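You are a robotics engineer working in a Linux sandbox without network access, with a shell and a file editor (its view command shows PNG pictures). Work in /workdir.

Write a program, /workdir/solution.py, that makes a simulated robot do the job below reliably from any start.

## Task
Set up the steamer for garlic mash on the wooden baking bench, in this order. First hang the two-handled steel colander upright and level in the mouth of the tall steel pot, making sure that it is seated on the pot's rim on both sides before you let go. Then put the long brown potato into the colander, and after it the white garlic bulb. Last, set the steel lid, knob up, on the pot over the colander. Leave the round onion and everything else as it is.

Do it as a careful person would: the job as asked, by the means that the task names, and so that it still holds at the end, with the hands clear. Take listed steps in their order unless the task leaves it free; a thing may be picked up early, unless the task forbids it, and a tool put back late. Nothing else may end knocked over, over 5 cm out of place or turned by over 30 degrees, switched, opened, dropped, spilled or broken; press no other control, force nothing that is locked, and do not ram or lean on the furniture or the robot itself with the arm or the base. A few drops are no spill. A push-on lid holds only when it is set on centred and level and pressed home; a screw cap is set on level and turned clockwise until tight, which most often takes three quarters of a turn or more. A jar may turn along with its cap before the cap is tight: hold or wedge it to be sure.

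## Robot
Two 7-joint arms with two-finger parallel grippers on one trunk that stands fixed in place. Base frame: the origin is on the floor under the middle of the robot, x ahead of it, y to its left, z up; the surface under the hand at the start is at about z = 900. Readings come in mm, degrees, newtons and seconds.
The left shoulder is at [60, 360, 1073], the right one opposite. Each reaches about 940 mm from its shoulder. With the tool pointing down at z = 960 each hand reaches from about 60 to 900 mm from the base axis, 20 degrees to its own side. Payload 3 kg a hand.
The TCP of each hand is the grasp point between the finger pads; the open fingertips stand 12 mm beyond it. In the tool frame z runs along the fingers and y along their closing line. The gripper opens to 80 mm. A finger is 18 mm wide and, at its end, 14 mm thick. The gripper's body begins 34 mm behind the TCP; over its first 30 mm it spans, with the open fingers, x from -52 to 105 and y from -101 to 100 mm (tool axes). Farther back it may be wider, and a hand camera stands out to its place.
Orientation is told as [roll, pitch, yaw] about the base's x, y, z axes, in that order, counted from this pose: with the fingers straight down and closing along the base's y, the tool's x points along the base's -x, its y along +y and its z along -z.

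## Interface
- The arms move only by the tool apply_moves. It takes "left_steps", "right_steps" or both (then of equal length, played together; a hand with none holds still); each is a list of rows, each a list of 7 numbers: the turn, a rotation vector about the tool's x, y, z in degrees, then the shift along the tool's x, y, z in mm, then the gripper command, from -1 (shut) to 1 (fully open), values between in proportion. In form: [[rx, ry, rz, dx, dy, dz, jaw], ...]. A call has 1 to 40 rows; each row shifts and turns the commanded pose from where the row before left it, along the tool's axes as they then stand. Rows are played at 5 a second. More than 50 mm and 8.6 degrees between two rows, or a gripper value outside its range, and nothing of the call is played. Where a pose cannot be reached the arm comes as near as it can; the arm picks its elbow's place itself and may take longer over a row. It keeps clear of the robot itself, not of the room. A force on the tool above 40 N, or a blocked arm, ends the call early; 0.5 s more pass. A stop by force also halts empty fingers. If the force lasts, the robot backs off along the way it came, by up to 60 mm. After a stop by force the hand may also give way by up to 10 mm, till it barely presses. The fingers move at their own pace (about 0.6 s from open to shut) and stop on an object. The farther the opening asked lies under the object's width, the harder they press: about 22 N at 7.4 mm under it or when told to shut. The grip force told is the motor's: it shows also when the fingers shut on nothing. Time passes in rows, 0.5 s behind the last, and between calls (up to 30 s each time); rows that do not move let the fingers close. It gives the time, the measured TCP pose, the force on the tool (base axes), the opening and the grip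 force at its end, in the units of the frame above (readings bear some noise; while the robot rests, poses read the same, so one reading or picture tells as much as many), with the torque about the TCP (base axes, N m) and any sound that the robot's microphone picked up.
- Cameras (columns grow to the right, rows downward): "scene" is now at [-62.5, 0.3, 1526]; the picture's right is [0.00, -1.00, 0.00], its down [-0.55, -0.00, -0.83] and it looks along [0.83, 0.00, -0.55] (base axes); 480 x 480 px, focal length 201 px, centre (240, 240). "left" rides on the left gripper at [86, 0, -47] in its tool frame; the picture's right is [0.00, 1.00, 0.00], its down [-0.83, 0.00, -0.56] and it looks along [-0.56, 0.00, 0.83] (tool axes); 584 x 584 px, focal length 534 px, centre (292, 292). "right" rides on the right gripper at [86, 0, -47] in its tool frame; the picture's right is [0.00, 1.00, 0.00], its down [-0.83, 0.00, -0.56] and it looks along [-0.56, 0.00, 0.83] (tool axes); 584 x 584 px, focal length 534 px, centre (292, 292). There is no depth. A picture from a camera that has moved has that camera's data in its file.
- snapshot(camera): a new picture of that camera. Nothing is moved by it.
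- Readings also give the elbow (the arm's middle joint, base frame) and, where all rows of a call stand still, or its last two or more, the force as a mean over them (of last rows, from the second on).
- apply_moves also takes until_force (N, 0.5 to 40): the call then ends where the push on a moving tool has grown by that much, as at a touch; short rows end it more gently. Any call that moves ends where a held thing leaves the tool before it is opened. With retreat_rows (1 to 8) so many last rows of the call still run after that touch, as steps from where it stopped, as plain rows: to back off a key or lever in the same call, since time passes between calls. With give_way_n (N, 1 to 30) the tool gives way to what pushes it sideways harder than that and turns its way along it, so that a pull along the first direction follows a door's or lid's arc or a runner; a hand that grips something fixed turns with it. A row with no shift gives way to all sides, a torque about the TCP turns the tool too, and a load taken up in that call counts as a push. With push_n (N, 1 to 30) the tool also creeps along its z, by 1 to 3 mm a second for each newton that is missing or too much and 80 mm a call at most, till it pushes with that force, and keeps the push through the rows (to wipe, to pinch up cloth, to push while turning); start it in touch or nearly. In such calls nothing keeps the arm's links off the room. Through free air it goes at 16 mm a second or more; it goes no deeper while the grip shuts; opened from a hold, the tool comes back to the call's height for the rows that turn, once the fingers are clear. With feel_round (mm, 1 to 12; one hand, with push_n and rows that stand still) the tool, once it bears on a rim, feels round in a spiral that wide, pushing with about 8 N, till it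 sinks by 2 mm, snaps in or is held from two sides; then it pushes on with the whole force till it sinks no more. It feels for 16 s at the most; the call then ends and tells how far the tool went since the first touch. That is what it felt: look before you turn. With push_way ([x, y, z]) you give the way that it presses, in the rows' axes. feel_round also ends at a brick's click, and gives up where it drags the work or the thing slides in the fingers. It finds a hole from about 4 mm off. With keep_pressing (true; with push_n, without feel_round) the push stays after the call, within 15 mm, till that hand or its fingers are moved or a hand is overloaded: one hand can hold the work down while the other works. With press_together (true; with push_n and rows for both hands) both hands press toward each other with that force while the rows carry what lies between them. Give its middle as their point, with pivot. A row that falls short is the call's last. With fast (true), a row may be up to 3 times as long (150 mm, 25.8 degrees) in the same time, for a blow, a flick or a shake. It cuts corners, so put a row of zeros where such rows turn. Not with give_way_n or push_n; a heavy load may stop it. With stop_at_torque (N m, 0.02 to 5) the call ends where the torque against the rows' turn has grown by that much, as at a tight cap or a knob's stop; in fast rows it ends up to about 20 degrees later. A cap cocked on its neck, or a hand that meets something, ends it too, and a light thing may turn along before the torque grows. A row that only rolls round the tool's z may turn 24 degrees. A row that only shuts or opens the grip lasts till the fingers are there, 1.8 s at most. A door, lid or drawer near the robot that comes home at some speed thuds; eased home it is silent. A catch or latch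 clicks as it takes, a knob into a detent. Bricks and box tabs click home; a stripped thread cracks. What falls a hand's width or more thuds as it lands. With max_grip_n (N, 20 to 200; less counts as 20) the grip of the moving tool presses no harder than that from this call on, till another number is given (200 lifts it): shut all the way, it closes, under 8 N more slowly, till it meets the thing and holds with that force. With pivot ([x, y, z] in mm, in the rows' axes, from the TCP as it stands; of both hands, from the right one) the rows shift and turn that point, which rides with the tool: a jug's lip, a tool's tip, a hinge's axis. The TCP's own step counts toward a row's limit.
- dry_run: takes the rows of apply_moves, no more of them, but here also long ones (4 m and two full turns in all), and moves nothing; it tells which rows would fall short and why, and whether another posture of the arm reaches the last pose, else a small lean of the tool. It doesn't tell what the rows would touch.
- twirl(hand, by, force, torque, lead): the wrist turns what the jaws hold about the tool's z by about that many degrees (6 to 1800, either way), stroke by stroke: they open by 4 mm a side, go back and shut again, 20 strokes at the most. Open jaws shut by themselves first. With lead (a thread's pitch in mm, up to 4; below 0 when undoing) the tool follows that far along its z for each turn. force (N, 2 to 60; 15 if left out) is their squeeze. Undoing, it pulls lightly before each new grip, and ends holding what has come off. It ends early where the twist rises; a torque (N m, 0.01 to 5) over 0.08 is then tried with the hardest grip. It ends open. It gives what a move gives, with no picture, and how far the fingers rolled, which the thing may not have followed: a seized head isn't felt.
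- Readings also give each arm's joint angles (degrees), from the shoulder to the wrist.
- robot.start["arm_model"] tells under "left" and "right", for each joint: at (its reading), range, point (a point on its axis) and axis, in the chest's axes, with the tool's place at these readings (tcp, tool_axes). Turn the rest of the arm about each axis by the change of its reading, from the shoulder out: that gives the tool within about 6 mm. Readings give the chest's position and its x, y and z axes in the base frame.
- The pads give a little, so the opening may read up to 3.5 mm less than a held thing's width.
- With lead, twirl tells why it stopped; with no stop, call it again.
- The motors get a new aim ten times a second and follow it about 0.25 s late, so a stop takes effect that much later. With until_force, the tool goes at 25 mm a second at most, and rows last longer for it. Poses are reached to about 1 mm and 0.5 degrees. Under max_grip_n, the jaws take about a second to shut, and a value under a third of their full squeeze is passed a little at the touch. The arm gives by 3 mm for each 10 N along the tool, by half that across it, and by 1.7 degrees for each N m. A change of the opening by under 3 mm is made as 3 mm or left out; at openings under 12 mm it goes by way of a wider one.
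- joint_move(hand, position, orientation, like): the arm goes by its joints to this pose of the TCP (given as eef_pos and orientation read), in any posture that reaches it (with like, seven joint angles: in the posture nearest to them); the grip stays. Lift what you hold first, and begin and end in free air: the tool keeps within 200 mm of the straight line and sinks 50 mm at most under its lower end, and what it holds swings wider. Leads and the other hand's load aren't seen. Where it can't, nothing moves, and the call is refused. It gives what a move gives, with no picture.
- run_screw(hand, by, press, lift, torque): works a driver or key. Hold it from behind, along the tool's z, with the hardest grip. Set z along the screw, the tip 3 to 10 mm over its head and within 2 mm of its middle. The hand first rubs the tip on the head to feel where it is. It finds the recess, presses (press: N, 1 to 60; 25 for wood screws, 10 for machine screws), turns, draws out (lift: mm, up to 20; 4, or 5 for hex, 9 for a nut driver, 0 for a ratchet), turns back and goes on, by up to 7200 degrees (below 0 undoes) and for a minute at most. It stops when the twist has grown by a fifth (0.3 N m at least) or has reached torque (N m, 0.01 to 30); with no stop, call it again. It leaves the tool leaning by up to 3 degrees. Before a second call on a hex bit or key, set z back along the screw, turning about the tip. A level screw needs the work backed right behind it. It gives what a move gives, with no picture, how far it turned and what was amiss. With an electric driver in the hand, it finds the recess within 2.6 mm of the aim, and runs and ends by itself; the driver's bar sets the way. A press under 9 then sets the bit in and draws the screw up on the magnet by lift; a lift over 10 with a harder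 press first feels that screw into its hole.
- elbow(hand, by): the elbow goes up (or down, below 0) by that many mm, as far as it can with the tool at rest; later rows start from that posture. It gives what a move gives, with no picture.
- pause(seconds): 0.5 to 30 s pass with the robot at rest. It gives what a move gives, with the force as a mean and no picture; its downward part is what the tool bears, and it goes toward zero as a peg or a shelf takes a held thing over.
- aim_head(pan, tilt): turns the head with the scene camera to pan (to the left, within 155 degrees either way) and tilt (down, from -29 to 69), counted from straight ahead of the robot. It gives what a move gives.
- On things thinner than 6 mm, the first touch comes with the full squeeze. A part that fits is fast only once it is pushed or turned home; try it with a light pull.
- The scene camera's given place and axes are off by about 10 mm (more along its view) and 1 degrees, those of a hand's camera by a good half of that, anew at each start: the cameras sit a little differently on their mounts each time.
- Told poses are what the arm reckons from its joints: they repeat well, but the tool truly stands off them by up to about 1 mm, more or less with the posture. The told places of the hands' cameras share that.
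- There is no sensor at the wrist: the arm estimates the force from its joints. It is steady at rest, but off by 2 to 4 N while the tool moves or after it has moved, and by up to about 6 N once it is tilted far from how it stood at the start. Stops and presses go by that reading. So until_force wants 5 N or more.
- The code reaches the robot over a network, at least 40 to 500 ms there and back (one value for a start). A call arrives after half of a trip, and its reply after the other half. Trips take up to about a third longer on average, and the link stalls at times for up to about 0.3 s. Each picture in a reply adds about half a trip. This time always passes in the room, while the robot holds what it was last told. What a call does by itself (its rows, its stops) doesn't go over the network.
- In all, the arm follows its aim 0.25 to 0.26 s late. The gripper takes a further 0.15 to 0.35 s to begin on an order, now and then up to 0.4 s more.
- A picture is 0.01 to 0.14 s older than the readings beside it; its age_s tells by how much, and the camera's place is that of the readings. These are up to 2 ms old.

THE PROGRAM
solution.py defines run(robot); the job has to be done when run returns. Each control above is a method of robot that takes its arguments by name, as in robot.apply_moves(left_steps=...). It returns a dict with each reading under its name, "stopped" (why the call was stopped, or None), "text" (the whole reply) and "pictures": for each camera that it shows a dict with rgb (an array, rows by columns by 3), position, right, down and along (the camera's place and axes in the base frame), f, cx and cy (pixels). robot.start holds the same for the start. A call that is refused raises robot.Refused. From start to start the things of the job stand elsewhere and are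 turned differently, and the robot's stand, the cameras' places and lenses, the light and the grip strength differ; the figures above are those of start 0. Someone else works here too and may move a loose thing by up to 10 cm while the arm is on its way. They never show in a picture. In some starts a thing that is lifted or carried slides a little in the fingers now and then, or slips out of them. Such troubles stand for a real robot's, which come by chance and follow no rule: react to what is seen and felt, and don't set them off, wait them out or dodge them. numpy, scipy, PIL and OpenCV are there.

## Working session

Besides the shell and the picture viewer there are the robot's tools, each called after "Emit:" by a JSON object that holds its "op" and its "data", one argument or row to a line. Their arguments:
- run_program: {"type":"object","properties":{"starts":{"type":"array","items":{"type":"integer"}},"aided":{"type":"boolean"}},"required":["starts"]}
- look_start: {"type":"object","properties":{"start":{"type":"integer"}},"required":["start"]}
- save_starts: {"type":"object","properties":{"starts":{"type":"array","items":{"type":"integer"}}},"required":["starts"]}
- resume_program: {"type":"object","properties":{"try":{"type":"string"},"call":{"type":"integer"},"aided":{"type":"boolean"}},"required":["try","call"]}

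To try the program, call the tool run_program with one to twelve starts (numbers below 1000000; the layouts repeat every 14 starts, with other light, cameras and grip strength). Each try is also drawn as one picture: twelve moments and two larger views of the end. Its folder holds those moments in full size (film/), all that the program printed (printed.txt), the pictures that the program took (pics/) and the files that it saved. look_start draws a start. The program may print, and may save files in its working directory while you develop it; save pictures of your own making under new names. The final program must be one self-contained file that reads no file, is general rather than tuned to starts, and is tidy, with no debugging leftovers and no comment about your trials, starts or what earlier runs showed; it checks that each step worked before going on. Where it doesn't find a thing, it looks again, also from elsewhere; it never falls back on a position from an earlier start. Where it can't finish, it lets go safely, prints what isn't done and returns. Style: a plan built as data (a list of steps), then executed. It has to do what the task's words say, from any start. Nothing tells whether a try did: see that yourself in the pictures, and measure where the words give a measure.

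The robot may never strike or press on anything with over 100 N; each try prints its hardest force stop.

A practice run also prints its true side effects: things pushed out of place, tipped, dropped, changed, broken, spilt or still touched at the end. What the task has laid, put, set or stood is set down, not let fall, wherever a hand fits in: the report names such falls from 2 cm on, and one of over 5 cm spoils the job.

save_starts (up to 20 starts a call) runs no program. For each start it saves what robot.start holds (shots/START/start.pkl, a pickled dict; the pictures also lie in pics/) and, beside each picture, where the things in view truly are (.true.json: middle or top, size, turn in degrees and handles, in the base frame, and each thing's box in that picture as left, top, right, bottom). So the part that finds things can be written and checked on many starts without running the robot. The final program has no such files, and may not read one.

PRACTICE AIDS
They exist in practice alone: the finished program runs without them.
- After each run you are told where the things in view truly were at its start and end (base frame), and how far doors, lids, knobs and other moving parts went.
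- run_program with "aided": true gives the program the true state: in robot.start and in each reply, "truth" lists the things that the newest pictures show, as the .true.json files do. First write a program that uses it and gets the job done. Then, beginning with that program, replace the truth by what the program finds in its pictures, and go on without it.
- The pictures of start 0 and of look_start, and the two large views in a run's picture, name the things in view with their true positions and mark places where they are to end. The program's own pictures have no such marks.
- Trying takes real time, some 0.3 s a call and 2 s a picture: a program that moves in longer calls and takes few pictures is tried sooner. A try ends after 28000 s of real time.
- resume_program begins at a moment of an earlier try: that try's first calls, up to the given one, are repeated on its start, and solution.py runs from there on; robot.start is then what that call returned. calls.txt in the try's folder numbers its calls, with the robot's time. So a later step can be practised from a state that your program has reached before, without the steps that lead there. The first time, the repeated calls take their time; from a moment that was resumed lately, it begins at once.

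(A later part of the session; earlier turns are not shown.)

```bash
cd /workdir && ls dev && wc -l dev/p*.py && cat dev/p1.py dev/p2a.py
```

```text
ba.pkl
base.py
build.sh
cal.pkl
cal.py
e1.py
e2.py
e3.py
e4.py
ed.py
harness.py
lg.sh
lib.py
mock.py
mont.py
o.png
p1.py
p2a.py
p2b.py
p3.py
p4.py
pm.sh
t.py
t_ba.py
t_ba2.py
t_bare.py
t_cal.py
t_in.py
t_loc.py
t_loc2.py
t_pick.py
vis.py
  279 dev/p1.py
  111 dev/p2a.py
  338 dev/p2b.py
  287 dev/p3.py
  398 dev/p4.py
 1413 total
"""Set up a steamer: hang the colander in the pot, put in the potato and the garlic, set the lid on.

Lengths are in mm, angles in degrees, forces in N, all in the robot's base frame.
"""
from contextlib import suppress
from dataclasses import dataclass, replace
from functools import cached_property
from itertools import product
from typing import Callable

import cv2
import numpy as np
from scipy.optimize import least_squares
from scipy.spatial.transform import Rotation

HANDS = ("left", "right")
SIDE = {"left": 1.0, "right": -1.0}
OTHER = {"left": "right", "right": "left"}
UP = np.array([0.0, 0.0, 1.0])
BENCH = 900.0


class Trouble(Exception):
    """A step did not go as planned."""


class NoView(Trouble):
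    """No camera pose in reach shows a place."""


# ---------------------------------------------------------------- geometry

def unit(vector):
    vector = np.asarray(vector, float)
    return vector / (np.linalg.norm(vector, axis=-1, keepdims=True) + 1e-12)


def heading(angle):
    """The level unit vector(s) at this angle from the base's x."""
    angle = np.radians(angle)
    return np.stack([np.cos(angle), np.sin(angle), np.zeros_like(angle)], -1)


def bearing(vector):
    return float(np.degrees(np.arctan2(vector[1], vector[0])))


def wrap(angle, period=360.0):
    return (angle + period / 2) % period - period / 2


def at_height(point, z):
    return np.array([point[0], point[1], z], float)


def apart(a, b):
    """The distance of two points as seen from above."""
    return float(np.hypot(a[0] - b[0], a[1] - b[1]))


def turn_z(angle):
    return np.column_stack([heading(angle), heading(angle + 90.0), UP])


def grid(*values):
    return np.array(list(product(*values)), float)


FINGERS_DOWN = np.diag([-1.0, 1.0, -1.0])


def leaning(lean):
    return Rotation.from_rotvec([lean[1], -lean[0], 0.0], degrees=True).as_matrix()


@dataclass(frozen=True, eq=False)
class Pose:
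    """A tool pose. The yaw is not wrapped, so that it tells which way round the wrist is turned;
    the lean is a level vector that points the way the fingers do and is as long as their angle to the vertical."""
    pos: np.ndarray
    yaw: float
    lean: np.ndarray

    @staticmethod
    def of(pos, axes, rough_yaw):
        lean = unit(at_height(axes[:, 2], 0.0)) * np.degrees(np.arccos(np.clip(-axes[2, 2], -1, 1)))
        yaw = bearing(leaning(lean).T @ axes[:, 1]) - 90.0
        return Pose(np.array(pos, float), rough_yaw + wrap(yaw - rough_yaw), lean)

    @cached_property
    def axes(self):
        return leaning(self.lean) @ turn_z(self.yaw) @ FINGERS_DOWN

    def moved(self, shift):
        return replace(self, pos=self.pos + shift)

    def at(self, pos):
        return replace(self, pos=np.asarray(pos, float))

    def at_height(self, z):
        return self.at(at_height(self.pos, z))

    def backed(self, distance):
        return self.moved(-distance * self.axes[:, 2])

    def swung(self, centre, angle):
        """This pose, turned about the vertical through centre."""
        turn = turn_z(angle)
        return Pose(centre + turn @ (self.pos - centre), self.yaw + angle, turn @ self.lean)

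    def toward(self, other, part):
        return Pose(self.pos + part * (other.pos - self.pos), self.yaw + part * (other.yaw - self.yaw),
                    self.lean + part * (other.lean - self.lean))

    def place(self, points):
        """Base coordinates of points given in the tool frame."""
        return self.pos + points @ self.axes.T


def tool_pose(pos, yaw, ahead=0.0, aside=0.0):
    """A pose whose fingers lean away from the hand's camera by ahead and along their closing line by aside."""
    turn = Rotation.from_euler("yxz", [-ahead, aside, yaw], degrees=True).as_matrix()
    return Pose.of(pos, turn @ FINGERS_DOWN, float(yaw))


# ---------------------------------------------------------------- the arms

SHOULDER = {hand: np.array([60.0, 360.0 * SIDE[hand], 1073.0]) for hand in HANDS}
TWIST_RANGE = {"left": (-209.0, 119.0), "right": (-119.0, 209.0)}
WRIST_BEHIND, WRIST_ASIDE = 207.0, 88.0
SHORTEST_ARM, LONGEST_ARM = 250.0, 709.0
CAMERA_AT = np.array([86.0, 0.0, -47.0])
CAMERA_PITCH = 34.0
OPEN = 80.0
HAND_BODY = np.vstack([
    grid((-19, 19), np.linspace(-94, 94, 9), (-34,)),
    grid((-19, 19), (-101, 101), (-43, -70, -100)),
    grid((-22, 22), np.linspace(-70, 70, 5), (-70, -100)),
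    grid((-52,), (-16, 16), (-46, -85)),
    grid((72, 94), (-14, 14), (-37,)),
    grid((105,), (-14, 14), (-50, -68)),
    45 * heading(np.arange(0, 360, 45)) + [0, 0, -115],
    55 * heading(np.arange(0, 360, 45)) + [0, 0, -190]])


def finger_points(width):
    tips = grid((-9, 9), (width / 2, width / 2 + 14), (12, -8))
    roots = grid((-10, 10), (width / 2 + 25,), (-24,))
    one = np.vstack([tips, roots])
    return np.vstack([one, one * [1, -1, 1]])


def hand_points(width):
    return np.vstack([HAND_BODY, finger_points(width)])


def hand_solids(pose):
    """Upright cylinders (x, y, radius, foot, top) that cover the fingers and the body of a hand."""
    balls = [(0, 0, -10, 45)] + [(0, y, -65, 45) for y in (-65, 0, 65)] + [(75, 0, -55, 35), (0, 0, -140, 60)]
    return [(*pose.place(np.array(ball[:3]))[:2], ball[3], *(pose.place(np.array(ball[:3]))[2] + 0.7 * ball[3] * np.array([-1, 1])))
            for ball in balls]


def reaches(hand, pose):
    """Whether the arm is long enough for this pose, not folded too far, and the wrist can turn that far."""
    along = pose.axes[:, 2]
    arm = pose.pos - WRIST_BEHIND * along - SHOULDER[hand]
    across = np.linalg.norm(arm - along * (arm @ along))
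    length = np.hypot(arm @ along, across - WRIST_ASIDE)
    spare = 14.0 + 0.7 * abs(pose.lean @ heading(bearing(arm) + 90.0))
    low, high = TWIST_RANGE[hand]
    return SHORTEST_ARM <= length <= LONGEST_ARM and low + spare <= pose.yaw - bearing(arm) <= high - spare


def view_pose(target, yaw, tilt, distance):
    """The pose from which the hand's camera looks at the target, tilted from the vertical toward the yaw."""
    pose = tool_pose(target, yaw, ahead=tilt - CAMERA_PITCH)
    sight = np.sin(np.radians(tilt)) * heading(yaw) - np.cos(np.radians(tilt)) * UP
    return pose.moved(-distance * sight - pose.axes @ CAMERA_AT)


def rest_pose(hand):
    return tool_pose([430.0, 400.0 * SIDE[hand], 1260.0], 0.0)


class Arms:
    """Moves both arms through poses and keeps their latest readings."""

    def __init__(self, robot):
        self.robot = robot
        self.reading = robot.start
        self.opening = dict.fromkeys(HANDS, OPEN)
        self.start_posture = {hand: list(robot.start[hand + "_joint angles"]) for hand in HANDS}

    def pose(self, hand):
        axes = Rotation.from_euler("xyz", self.reading[hand + "_orientation"], degrees=True).as_matrix() @ FINGERS_DOWN
        pos = np.array(self.reading[hand + "_eef_pos"], float)
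        rough_yaw = bearing(pos - SHOULDER[hand]) + SIDE[hand] * self.reading[hand + "_joint angles"][6]
        return Pose.of(pos, axes, rough_yaw)

    def width(self, hand):
        return self.reading[hand + "_width"]

    def force(self, hand):
        return np.array(self.reading[hand + "_force"], float)

    def _row(self, hand, start, end):
        turn = Rotation.from_matrix(start.axes.T @ end.axes).as_rotvec(degrees=True)
        shift = start.axes.T @ (end.pos - start.pos)
        return [float(value) for value in (*turn, *shift, 2 * self.opening[hand] / OPEN - 1)]

    def _rows(self, paths, step, turn):
        """Rows of at most this step and turn; the hands pass their n-th poses together."""
        here = {hand: self.pose(hand) for hand in paths}
        rows = {hand: [] for hand in paths}
        for leg in range(max(map(len, paths.values()))):
            goal = {hand: path[min(leg, len(path) - 1)] for hand, path in paths.items()}
            count = max(int(max(np.linalg.norm(goal[hand].pos - here[hand].pos) / step,
                                (abs(goal[hand].yaw - here[hand].yaw)
                                 + np.linalg.norm(goal[hand].lean - here[hand].lean)) / turn)) + 1 for hand in paths)
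            for hand in paths:
                poses = [here[hand].toward(goal[hand], part) for part in np.linspace(0, 1, count + 1)]
                rows[hand] += [self._row(hand, a, b) for a, b in zip(poses, poses[1:])]
            here = goal
        return rows

    def _play(self, rows, **options):
        for first in range(0, len(next(iter(rows.values()))), 40):
            steps = {hand + "_steps": part[first:first + 40] for hand, part in rows.items()}
            self.reading = self.robot.apply_moves(**steps, **options)
            if self.reading["stopped"]:
                break
        return self.reading["stopped"]

    def arrived(self, hand, goal, within=8.0):
        pose = self.pose(hand)
        return (np.linalg.norm(pose.pos - goal.pos) < within and abs(pose.yaw - goal.yaw) < 3.0
                and np.linalg.norm(pose.lean - goal.lean) < 3.0)

    def move(self, paths, step=40.0, turn=8.4):
        """Go through free air along each hand's list of poses."""
        stopped = self._play(self._rows(paths, step, turn))
        if stopped:
            raise Trouble(stopped)
        for hand, path in paths.items():
            if not self.arrived(hand, path[-1]):
                raise Trouble(f"the {hand} hand did not get to its place")

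    def carry(self, goals, step=25.0):
        """Go to the goals so that hands which hold one thing together keep their places on it."""
        here = {hand: self.pose(hand) for hand in goals}
        middle = np.mean([pose.pos for pose in here.values()], axis=0)
        shift = np.mean([goal.pos for goal in goals.values()], axis=0) - middle
        turn = np.mean([goals[hand].yaw - here[hand].yaw for hand in goals])
        parts = np.linspace(0, 1, int(abs(turn) / 8.0) + 2)[1:] if len(goals) > 1 else (1.0,)
        self.move({hand: [here[hand].toward(goal, part).at(here[hand].swung(middle, part * turn).pos + part * shift)
                          for part in parts] for hand, goal in goals.items()}, step)

    def feel(self, goals, force=7.0, step=5.0):
        """Go slowly toward the goals, and tell whether a touch ended the move."""
        rows = self._rows({hand: [goal] for hand, goal in goals.items()}, step, 2.0)
        return bool(self._play(rows, until_force=force))

    def grip(self, hands, opening):
        self.opening.update(dict.fromkeys(hands, float(np.clip(opening, 0.0, OPEN))))
        self._play({hand: [self._row(hand, self.pose(hand), self.pose(hand))] * 2 for hand in hands})

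    def rest(self, seconds=0.5):
        self.reading = self.robot.pause(seconds=seconds)

    def unwind(self, hand):
        """Take an arm by its joints to its resting place, in a posture like the one that it began in."""
        self.reading = self.robot.joint_move(hand=hand, position=rest_pose(hand).pos.tolist(), orientation=[0.0, 0.0, 0.0],
                                             like=self.start_posture[hand])

    def can_follow(self, paths):
        rows = self._rows(paths, 150.0, 45.0)
        reply = self.robot.dry_run(**{hand + "_steps": part[:40] for hand, part in rows.items()})
        return "fall short" not in reply["text"]


# ---------------------------------------------------------------- the things

@dataclass(frozen=True, eq=False)
class Thing:
    """Where a thing was seen: the middle of its rim, or of its body, and the way its handles or its length point."""
    pos: np.ndarray
    yaw: float = 0.0


@dataclass(frozen=True)
class Vessel:
    """A round steel thing with two wire handles. Its solids are upright cylinders (x, y, radius, foot, top)."""
    radius: float
    tiers: tuple
    bar_at: float
    bar_below: float
    leg_at: float

    def solids(self, thing):
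        x, y, z = thing.pos
        bar = z - self.bar_below
        handles = thing.pos + grid((13.0 - self.bar_at, self.bar_at - 13.0), (-17, 0, 17), (0,)) @ turn_z(thing.yaw).T
        return ([(x, y, radius, z - foot, z - top) for radius, foot, top in self.tiers]
                + [(hx, hy, 19.0, bar - 8.0, bar + 5.0) for hx, hy, _ in handles])


@dataclass(frozen=True)
class Lid:
    radius: float
    knob_above: float

    def solids(self, thing):
        x, y, z = thing.pos
        return [(x, y, radius, z - 9.0, z + top) for radius, top in ((self.radius + 1.0, 11.0), (85.0, 27.0), (21.0, 51.0))]


@dataclass(frozen=True)
class Lump:
    """A vegetable, taken as an ellipsoid. Its tones are told against those of the bench's wood."""
    half: tuple
    least_tones: tuple
    most_tones: tuple
    grip_above: float
    opening: float
    widths: tuple

    @property
    def is_long(self):
        return self.half[0] > 1.2 * self.half[1]

    def solids(self, thing):
        ends = [thing.pos + way * (self.half[0] - self.half[1]) * heading(thing.yaw) for way in (-1, 1)]
        return [(x, y, self.half[1] + 1.0, z - self.half[2], z + self.half[2]) for x, y, z in ends]

    def surface(self, thing):
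        around, up = grid(np.arange(0, 360, 30), np.radians([-90, -60, -30, 0, 30, 60, 90])).T
        ball = heading(around) * np.cos(up)[:, None] + np.sin(up)[:, None] * UP
        return thing.pos + (ball * self.half) @ turn_z(thing.yaw).T

    def top(self, thing, points, margin):
        """The height of its upper side over each point; very low beside it."""
        half = np.add(self.half, margin)
        inside = 1.0 - np.sum((((points - thing.pos) @ turn_z(thing.yaw))[:, :2] / half[:2]) ** 2, 1)
        return np.where(inside > 0, thing.pos[2] + half[2] * np.sqrt(np.abs(inside)), 0.0)


@dataclass(frozen=True)
class Rim:
    """A level circle of steel, and the rim close under or over it that shows beside it in a slanting view."""
    radius: float
    z: float
    holes: bool = False
    beside: tuple = ()


COLANDER = Vessel(radius=120.0, tiers=((120, 50, 0), (105, 80, 50), (85, 100, 80), (60, 123.5, 100)),
                  bar_at=147.5, bar_below=2.5, leg_at=30.5)
POT = Vessel(radius=121.0, tiers=((122, 145.5, 0),), bar_at=149.0, bar_below=30.0, leg_at=31.5)
LID = Lid(radius=122.0, knob_above=45.0)
POTATO = Lump(half=(44.5, 30.5, 25.5), least_tones=(-0.7, -0.2, -0.06), most_tones=(0.6, 0.15, 0.06),
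              grip_above=6.0, opening=OPEN, widths=(44.0, 74.0))
GARLIC = Lump(half=(22.5, 22.0, 20.0), least_tones=(-0.2, -0.9, -0.2), most_tones=(2.0, -0.28, 0.03),
              grip_above=5.0, opening=70.0, widths=(32.0, 50.0))
SHAPES = {"colander": COLANDER, "pot": POT, "lid": LID, "potato": POTATO, "garlic": GARLIC}
LUMPS = ("potato", "garlic")

POT_RIM = Rim(POT.radius, BENCH + 145.5)
STANDING_RIM = Rim(COLANDER.radius, BENCH + 123.5, holes=True)
HUNG_RIM = Rim(COLANDER.radius, POT_RIM.z + 10.0, holes=True, beside=(POT.radius, POT_RIM.z))
FILLED_POT_RIM = replace(POT_RIM, beside=(COLANDER.radius, HUNG_RIM.z))
LYING_RIM = Rim(LID.radius, BENCH + 9.0)
COVERING_RIM = Rim(LID.radius, HUNG_RIM.z + 9.5, beside=(POT.radius, POT_RIM.z))
RIMS = {"colander": (STANDING_RIM, HUNG_RIM), "pot": (POT_RIM,), "lid": (LYING_RIM, COVERING_RIM)}

BOWL_DEPTH = 101.0
BOWL_DEPTH_BY_RADIUS = ((0, 53, 62, 78, 93, 103, 109, 111, 155, 156), (BOWL_DEPTH, BOWL_DEPTH, 95, 80, 60, 40, 18, 0, 0, 300))
SEATED_BAR = HUNG_RIM.z - COLANDER.bar_below
CARRIED_BAR = SEATED_BAR + 132.0
COVERING_KNOB = COVERING_RIM.z + LID.knob_above
CARRIED_KNOB = COVERING_KNOB + 28.0


def bowl_height(colander, points, margin):
    """The height of the colander's inside under each point, taken this much farther out."""
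    return colander.pos[2] - np.interp(np.hypot(*(points - colander.pos)[:, :2].T) + margin, *BOWL_DEPTH_BY_RADIUS)


def is_inside(thing, colander):
    return thing is not None and apart(thing.pos, colander.pos) < 90.0 and thing.pos[2] > BENCH + 55.0
```

```bash
cd /workdir && cat dev/p2b.py
```

```text
# ---------------------------------------------------------------- seeing

FINGER_ROW = 0.87
GREY = 0.3
WOOD = (5.0, 0.65, 0.09)
WORK_LOW, WORK_HIGH = np.array([250.0, -850.0]), np.array([970.0, 850.0])
MOUNT_PLAY = np.array([5.0, 5.0, 12.0, 0.6, 0.6, 0.6])
NO_SOLIDS = np.empty((0, 5))


class Picture:
    """A picture and its camera's place, corrected by how the camera sits on its mount (a shift and a turn)."""

    def __init__(self, camera, data, mount=None):
        self.camera, self.data, self.is_calibrated = camera, data, mount is not None
        self.position = np.asarray(data["position"], float)
        self.axes = np.column_stack([data["right"], data["down"], data["along"]])
        if self.is_calibrated:
            self.position = self.position + self.axes @ mount[:3]
            self.axes = self.axes @ Rotation.from_rotvec(mount[3:], degrees=True).as_matrix()
        self.middle = np.array([data["cx"], data["cy"]]) - 0.5
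        rows, columns = data["rgb"].shape[:2]
        self.limits = np.array([columns - 3.0, rows - 3.0 if camera == "scene" else FINGER_ROW * rows])

    @cached_property
    def tones(self):
        """Lightness, warmth and greenness of each pixel, as logarithms, so that the exposure does not matter."""
        smooth = cv2.GaussianBlur(self.data["rgb"].astype(np.float32), (0, 0), 0.8)
        red, green, blue = np.log(smooth + 12.0).transpose(2, 0, 1)
        return np.dstack([(red + green + blue) / 3, red - blue, green - (red + blue) / 2])

    @cached_property
    def wood(self):
        """The usual tones of the bench top in this picture."""
        tones = self.tones_at(self.places(BENCH, 6.0))
        return np.median(np.vstack([tones[(tones[:, 1] > 0.4) & (tones[:, 2] > 0.0)], [WOOD] * 9]), axis=0)

    def edges(self, grain):
        """Edges that are sharp within so many pixels, as vectors of length up to 1 at twice their normal's angle."""
        tones = cv2.GaussianBlur(self.tones, (0, 0), 0.8 * grain)
        slope = (cv2.Sobel(tones, cv2.CV_32F, 1, 0) + 1j * cv2.Sobel(tones, cv2.CV_32F, 0, 1)) * (grain / 8)
        doubled = np.sum(slope ** 2, axis=2)
        steepness = np.sqrt(np.abs(doubled))
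        sharpness = np.maximum(steepness - cv2.GaussianBlur(steepness, (0, 0), 3.0 * grain) - 0.001, 0)
        doubled *= np.tanh(sharpness / 0.004) / (np.abs(doubled) + 1e-12)
        return np.dstack([doubled.real, doubled.imag]).astype(np.float32)

    def pixels(self, points):
        local = (points - self.position) @ self.axes
        return self.middle + self.data["f"] * local[..., :2] / np.maximum(local[..., 2:], 1.0)

    def on_plane(self, pixels, z):
        rays = np.insert((pixels - self.middle) / self.data["f"], 2, 1.0, axis=-1) @ self.axes.T
        return self.position + rays * (z - self.position[2]) / np.minimum(rays[..., 2:], -1e-3)

    def frames(self, pixels):
        return np.all((pixels > 2.0) & (pixels < self.limits), axis=-1)

    def shows(self, points, solids=NO_SOLIDS):
        """Which points lie in the picture and not behind one of the solids."""
        seen = self.frames(self.pixels(points))
        sight = self.position - points
        for x, y, radius, foot, top in solids:
            nearest = np.sum(((x, y) - points[..., :2]) * sight[..., :2], -1) / (np.sum(sight[..., :2] ** 2, -1) + 1e-9)
            first, last = (np.clip((z - points[..., 2]) / sight[..., 2], 0.0, 1.0) for z in (foot, top))
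            passing = points[..., :2] + np.clip(nearest, first, last)[..., None] * sight[..., :2]
            seen &= (last <= first) | (np.linalg.norm(passing - (x, y), axis=-1) > radius + 2.0)
        return seen

    def tones_at(self, points):
        return sample(self.tones, self.pixels(points))

    def pixel_size(self, point):
        return np.linalg.norm(point - self.position) / self.data["f"]

    def places(self, z, step, solids=NO_SOLIDS):
        points = level_grid(WORK_LOW, WORK_HIGH, step, z)
        points = points[self.shows(points)]
        return points[self.shows(points, solids)]


def level_grid(low, high, step, z):
    x, y = np.meshgrid(np.arange(low[0], high[0], step), np.arange(low[1], high[1], step), indexing="ij")
    return np.column_stack([x.ravel(), y.ravel(), np.full(x.size, z)])


def sample(image, pixels):
    """The image's values at an array of pixels."""
    flat = pixels.reshape(-1, 2).astype(np.float32)
    padded = np.pad(flat, ((0, 1024 - len(flat) % 1024), (0, 0))).reshape(-1, 1024, 2)
    values = cv2.remap(image, padded, None, cv2.INTER_LINEAR, borderMode=cv2.BORDER_REPLICATE)
    return values.reshape(-1, *image.shape[2:])[:len(flat)].reshape(*pixels.shape[:-1], *image.shape[2:])


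def circle(count):
    return heading(np.linspace(0.0, 360.0, count, endpoint=False))


def peaks(scores, points, spacing, count):
    """The indices of the best scores whose points lie this far apart."""
    found = []
    while len(found) < count and len(scores) and scores.max() > 0:
        found.append(int(np.argmax(scores)))
        scores = np.where(np.linalg.norm(points - points[found[-1]], axis=1) < spacing, 0.0, scores)
    return found


def colourfulness(tones):
    return np.hypot(tones[..., 1], tones[..., 2])


def steel_edge(inside, outside):
    """How much a change of tones looks like the end of something grey."""
    return np.maximum(colourfulness(outside) - colourfulness(inside), 0) / 0.25 + np.abs(outside - inside)[..., 0] / 1.2


def outline_radii(picture, rim, centres, around):
    """How far out from these centres the steel ends, in the rim's plane."""
    if not rim.beside:
        return np.full((*centres.shape[:-1], len(around)), rim.radius)
    radius, z = rim.beside
    shrink = (picture.position[2] - rim.z) / (picture.position[2] - z)
    return np.maximum(rim.radius, shrink * radius + (1 - shrink) * (picture.position - centres) @ around.T)


def rim_support(pictures, rim, centres, play, solids=NO_SOLIDS, least=32):
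    """How well the rim fits the pictures at each of these centres, from 0 to 1, if so many of its 48 points show."""
    around, support, count = circle(48), 0.0, 0
    for picture in pictures:
        points = centres[:, None] + outline_radii(picture, rim, centres, around)[..., None] * around
        seen = picture.shows(points + play * around, solids)
        edge = steel_edge(picture.tones_at(points - play * around), picture.tones_at(points + play * around))
        support, count = support + np.sum(seen * np.tanh(edge), axis=1), count + seen.sum(1)
    return support / np.maximum(count, least)


def grey_discs(picture, rim):
    """The likeliest grey discs like this rim, best first, as their centres and the rims that they appear to have."""
    step = 5.0 if picture.camera == "scene" else 4.0
    scales = (1.0,) if picture.is_calibrated else (0.94, 1.0, 1.06)
    centres = picture.places(rim.z, step)
    inside = np.vstack([part * rim.radius * heading(np.arange(0, 360, 45) + 100 * part) for part in (0.3, 0.6, 0.85)])
    grey = np.mean(colourfulness(picture.tones_at(centres[:, None] + inside)) < GREY, axis=1)
    centres, grey = centres[grey > 0.55], grey[grey > 0.55]
    rims = [replace(rim, radius=scale * rim.radius) for scale in scales]
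    scores = grey * np.array([rim_support([picture], scaled, centres, step) for scaled in rims])
    return [(centres[i], rims[np.argmax(scores[:, i])]) for i in peaks(scores.max(0), centres, 100.0, 2)]


def rim_edge(picture, rim, centre, span, solids):
    """The points within this span of the rim where its steel ends, and how squarely the camera sees the edge at each."""
    around, offsets = circle(180), np.linspace(-span, span, 41)
    outline = centre + outline_radii(picture, rim, centre, around)[:, None] * around
    sight = outline - picture.position
    squareness = np.maximum(np.abs(np.sum(unit(np.cross(np.cross(UP, around), sight)) * around, axis=1)), 0.2)
    outward = (around / squareness[:, None])[:, None]
    points = outline[:, None] + offsets[:, None] * outward
    reach = 1.5 * np.linalg.norm(sight, axis=1)[:, None, None] / picture.data["f"] * outward
    edge = steel_edge(picture.tones_at(points - reach), picture.tones_at(points + reach))
    edge *= np.exp(-0.5 * (offsets / span) ** 2)
    usable = picture.shows(points[:, -1], solids) & (edge.max(1) > 0.25)
    radii = rim.radius + offsets[edge.argmax(1)] / squareness
    return (centre + radii[:, None] * around)[usable], squareness[usable]


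def trace_rim(pictures, rim, centre, solids=NO_SOLIDS):
    """Fit a rim to its edge in the pictures: its centre, and the points of the edge that lie on it."""
    growth = 0.03 if pictures[0].is_calibrated else 100.0

    def misfit(x):
        radial = np.hypot(*(points[:, :2] - x[:2]).T) - rim.radius - growth * x[2]
        return np.r_[weights * radial, x[2], 1e-3 * (x[:2] - centre[:2])]

    for span in (9.0, 5.0, 2.5):
        points, weights = map(np.concatenate, zip(*(rim_edge(picture, rim, centre, span, solids) for picture in pictures)))
        fit = least_squares(misfit, [*centre[:2], 0.0], loss="cauchy", f_scale=span / 4)
        centre, rim = at_height(fit.x, rim.z), replace(rim, radius=rim.radius + growth * fit.x[2])
    return centre, points[np.abs(fit.fun[:len(points)]) < 1.5]


def has_holes(picture, centre, radius):
    light = picture.tones[..., 0]
    spots = np.abs(light - cv2.medianBlur(cv2.medianBlur(light, 5), 5)) > 0.07
    inside = np.vstack([part * radius * circle(120) for part in np.arange(0.4, 0.8, 0.02)])
    return np.mean(sample(spots.astype(np.float32), picture.pixels(centre + inside))) > 0.026


def spot_rim(picture, rims):
    """The best of these rims in the picture, as its centre and the points of its edge; None for both if none is there."""
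    found = []
    for rim in rims:
        for centre, apparent in grey_discs(picture, rim):
            centre, points = trace_rim([picture], apparent, centre)
            if len(points) >= 60 and has_holes(picture, centre, rim.radius) == rim.holes:
                fitted = replace(rim, radius=float(np.median(np.linalg.norm(points - centre, axis=1))))
                found.append((rim_support([picture], fitted, centre[None], 1.5)[0], centre, points))
    score, centre, points = max(found, key=lambda option: option[0], default=(0.0, None, None))
    return (centre, points) if score > 0.55 else (None, None)


def locate_rim(pictures, rim, near, within, solids=NO_SOLIDS):
    """The centre of a partly hidden rim that should be near this place; None if it is not seen."""
    centres = level_grid(near - within, near + within + 1.0, 3.0, rim.z)
    scores = rim_support(pictures, rim, centres, 3.0, solids, least=12)
    centre, points = trace_rim(pictures, rim, centres[np.argmax(scores)], solids)
    return centre if scores.max() > 0.5 and len(points) >= 25 else None


def fit_mount(sightings, rim):
    """How a camera sits on its mount, from (picture, edge points) of one rim; and the worst picture's misfit."""
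    edges = [(picture, picture.pixels(points)) for picture, points in sightings]

    def misfits(x):
        return [np.hypot(*(Picture(picture.camera, picture.data, x[:6]).on_plane(pixels, rim.z)[:, :2] - x[6:]).T) - rim.radius
                for picture, pixels in edges]

    fit = least_squares(lambda x: np.concatenate([*misfits(x), 2.0 * x[:6] / MOUNT_PLAY]),
                        np.r_[np.zeros(6), sightings[0][1].mean(0)[:2]])
    return fit.x[:6], max(np.mean(np.abs(misfit)) for misfit in misfits(fit.x))


def handle_yaw(picture, vessel, centre):
    """The way that a vessel's handles point; None if they do not show clearly."""
    bar = grid((vessel.bar_at,), np.linspace(-20, 20, 9), (-vessel.bar_below,))
    legs = grid(vessel.bar_at - np.arange(10.0, 23.0, 4.0), (-vessel.leg_at, vessel.leg_at), (-vessel.bar_below,))
    wire = np.vstack([bar, legs])
    across = 7.0 * heading(np.repeat([0.0, 90.0], [len(bar), len(legs)]))
    turns = np.array([turn_z(yaw).T for yaw in range(360)])
    left, *on, right = (picture.tones_at(centre + (wire + part * across) @ turns) for part in (-1, -0.25, 0, 0.25, 1))
    stands_out = np.mean([np.tanh(np.minimum(steel_edge(tones, left), steel_edge(tones, right))) for tones in on], axis=0)
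    seen = picture.shows(centre + wire @ turns, [(*centre[:2], vessel.radius, centre[2] - 5.0, centre[2])])
    scores = np.mean(stands_out * seen, axis=1).reshape(2, 180).mean(0)
    best = np.argmax(scores)
    off = wrap(np.arange(180) - best, 180.0)
    weights = np.maximum(scores - 0.7 * scores[best], 0) * (np.abs(off) < 8)
    return best + np.average(off, weights=weights) if scores[best] > 1.25 * scores[np.abs(off) > 12].max() else None


def lump_outline(picture, lump, centres, yaw, count):
    """The pixels of the outlines that the lump would show at these places."""
    stretch = turn_z(yaw) * lump.half
    eye = (picture.position - centres) @ np.linalg.inv(stretch).T
    near = 1.0 / np.sum(eye ** 2, axis=-1)[..., None, None]
    first = unit(np.cross(eye, heading(0.0)))
    second = unit(np.cross(eye, first))
    ring = circle(count)[:, :1] * first[..., None, :] + circle(count)[:, 1:2] * second[..., None, :]
    return picture.pixels(centres[..., None, :] + (near * eye[..., None, :] + np.sqrt(np.abs(1 - near)) * ring) @ stretch.T)


def outline_support(picture, edges, outlines):
    """How well an edge runs along each point of the outlines."""
    along = unit(np.roll(outlines, -1, axis=-2) - np.roll(outlines, 1, axis=-2))
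    doubled = np.stack([along[..., 1] ** 2 - along[..., 0] ** 2, -2 * along[..., 0] * along[..., 1]], axis=-1)
    return np.sum(sample(edges, outlines) * doubled, axis=-1) * picture.frames(outlines)


def best_loop(rewards, bend_cost):
    """The column for each row that gathers the most reward on a closed way, shifting by one column a row at most."""
    rows, columns = rewards.shape
    total, came_from = np.zeros(columns), []
    for row in np.tile(rewards, (3, 1)):
        options = np.stack([np.r_[-np.inf, total[:-1]] - bend_cost, total, np.r_[total[1:], -np.inf] - bend_cost])
        came_from.append(np.arange(columns) + options.argmax(0) - 1)
        total = options.max(0) + row
    way = [int(np.argmax(total))]
    for back in came_from[:0:-1]:
        way.append(back[way[-1]])
    return np.array(way[::-1][rows:2 * rows])


def trace_lump(picture, edges, lump, thing):
    """Follow the edge round a likely lump: a score for a closed edge of its shape, its skin's roughness, its place."""
    pixel = picture.pixel_size(thing.pos)
    outline = lump_outline(picture, lump, thing.pos, thing.yaw, 96)
    loops = outline + np.arange(-11.0, 11.1, 0.75)[:, None, None] * unit(outline - outline.mean(0)) / pixel
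    support = outline_support(picture, edges, loops)
    way = best_loop(support.T, 0.15), np.arange(len(outline))
    traced, support = loops[way], support[way]

    def misfit(x):
        model = lump_outline(picture, lump, at_height(x, thing.pos[2]), thing.yaw + x[2], 48).astype(np.float32)
        return np.array([pixel * cv2.pointPolygonTest(model, point, True) for point in traced.tolist()] + [0.01 * x[2]])

    fit = least_squares(misfit, [*thing.pos[:2], 0.0], lambda x: np.column_stack(
        [misfit(x + step) - misfit(x - step) for step in 0.5 * np.eye(3)]), loss="soft_l1", max_nfev=8)
    weakest = min(np.roll(support, -first)[:24].mean() for first in range(0, len(support), 8))
    inside = traced.mean(0) + np.arange(0.1, 0.7, 0.05)[:, None, None] * (traced - traced.mean(0))
    light = picture.tones[..., 0]
    roughness = np.mean(np.abs(sample(light - cv2.GaussianBlur(light, (0, 0), 3.0 / pixel), inside)))
    score = (support.mean() + weakest) / 2 - 0.15 * max(0.0, np.sqrt(np.mean(fit.fun ** 2)) - 2.2)
    return score, roughness, Thing(at_height(fit.x, thing.pos[2]), wrap(thing.yaw + fit.x[2], 180.0))


def likely_lumps(picture, lump, centres):
    """The places among these where the lump fits best, traced."""
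    core = 0.55 * lump.half[1] * np.vstack([circle(8), np.zeros(3)])
    tones = np.median(picture.tones_at(centres[:, None] + core), axis=1) - picture.wood
    centres = centres[np.all((tones > lump.least_tones) & (tones < lump.most_tones), axis=1)]
    if not len(centres):
        return []
    pixel = picture.pixel_size(picture.on_plane(picture.middle, centres[0, 2]))
    grain, play = max(1.0, 0.75 / pixel), 3.5 / pixel
    edges = picture.edges(grain)
    spread = np.tanh(cv2.GaussianBlur(edges, (0, 0), play) * (0.8 + play / grain))
    yaws = np.arange(0.0, 180.0, 22.5) if lump.is_long else np.zeros(1)
    scores = np.array([outline_support(picture, spread, lump_outline(picture, lump, centres, yaw, 24)).mean(1) for yaw in yaws])
    return [trace_lump(picture, edges, lump, Thing(centres[i], yaws[np.argmax(scores[:, i])]))
            for i in peaks(scores.max(0), centres, 30.0, 4)]


class BareWood:
    """A map of where the bench top was seen to be bare."""
    CELL = 8.0

    def __init__(self):
        self.cells = level_grid(WORK_LOW, WORK_HIGH, self.CELL, BENCH).reshape(len(np.arange(WORK_LOW[0], WORK_HIGH[0], self.CELL)), -1, 3)
        self.bare = np.zeros(self.cells.shape[:2], bool)
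        self.to_clutter = self.to_clutter_or_edge = np.zeros(self.bare.shape, np.float32)

    def add(self, picture, solids):
        """Take in a picture. The solids hide what lies behind them, and what they stand on counts as bare."""
        tones = picture.tones_at(self.cells) - picture.wood
        wood = np.all((tones > (-0.8, -0.25, -0.05)) & (tones < (0.5, 0.22, 0.05)), axis=-1) & picture.shows(self.cells, solids)
        self.bare |= cv2.morphologyEx(wood.astype(np.uint8), cv2.MORPH_OPEN, np.ones((3, 3), np.uint8)) > 0
        free = self.bare.copy()
        for x, y, radius, _, _ in solids:
            free |= np.linalg.norm(self.cells[..., :2] - (x, y), axis=-1) < radius + 20.0
        free = cv2.morphologyEx(free.astype(np.uint8), cv2.MORPH_CLOSE, np.ones((3, 3), np.uint8))
        free[:int(np.median(np.argmax(free[:, free.any(0)], axis=0)))] = 0
        before_bench = np.cumsum(free, axis=0) == 0
        self.to_clutter, self.to_clutter_or_edge = (
            self.CELL * cv2.distanceTransform(mask.astype(np.uint8), cv2.DIST_L2, 5) for mask in (free | before_bench, free))

    def room(self, points, to_edge=False):
        """How far each point is, as seen from above, from what is not known to be bare."""
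        return sample(self.to_clutter_or_edge if to_edge else self.to_clutter, ((points[:, :2] - WORK_LOW) / self.CELL)[:, ::-1])
```

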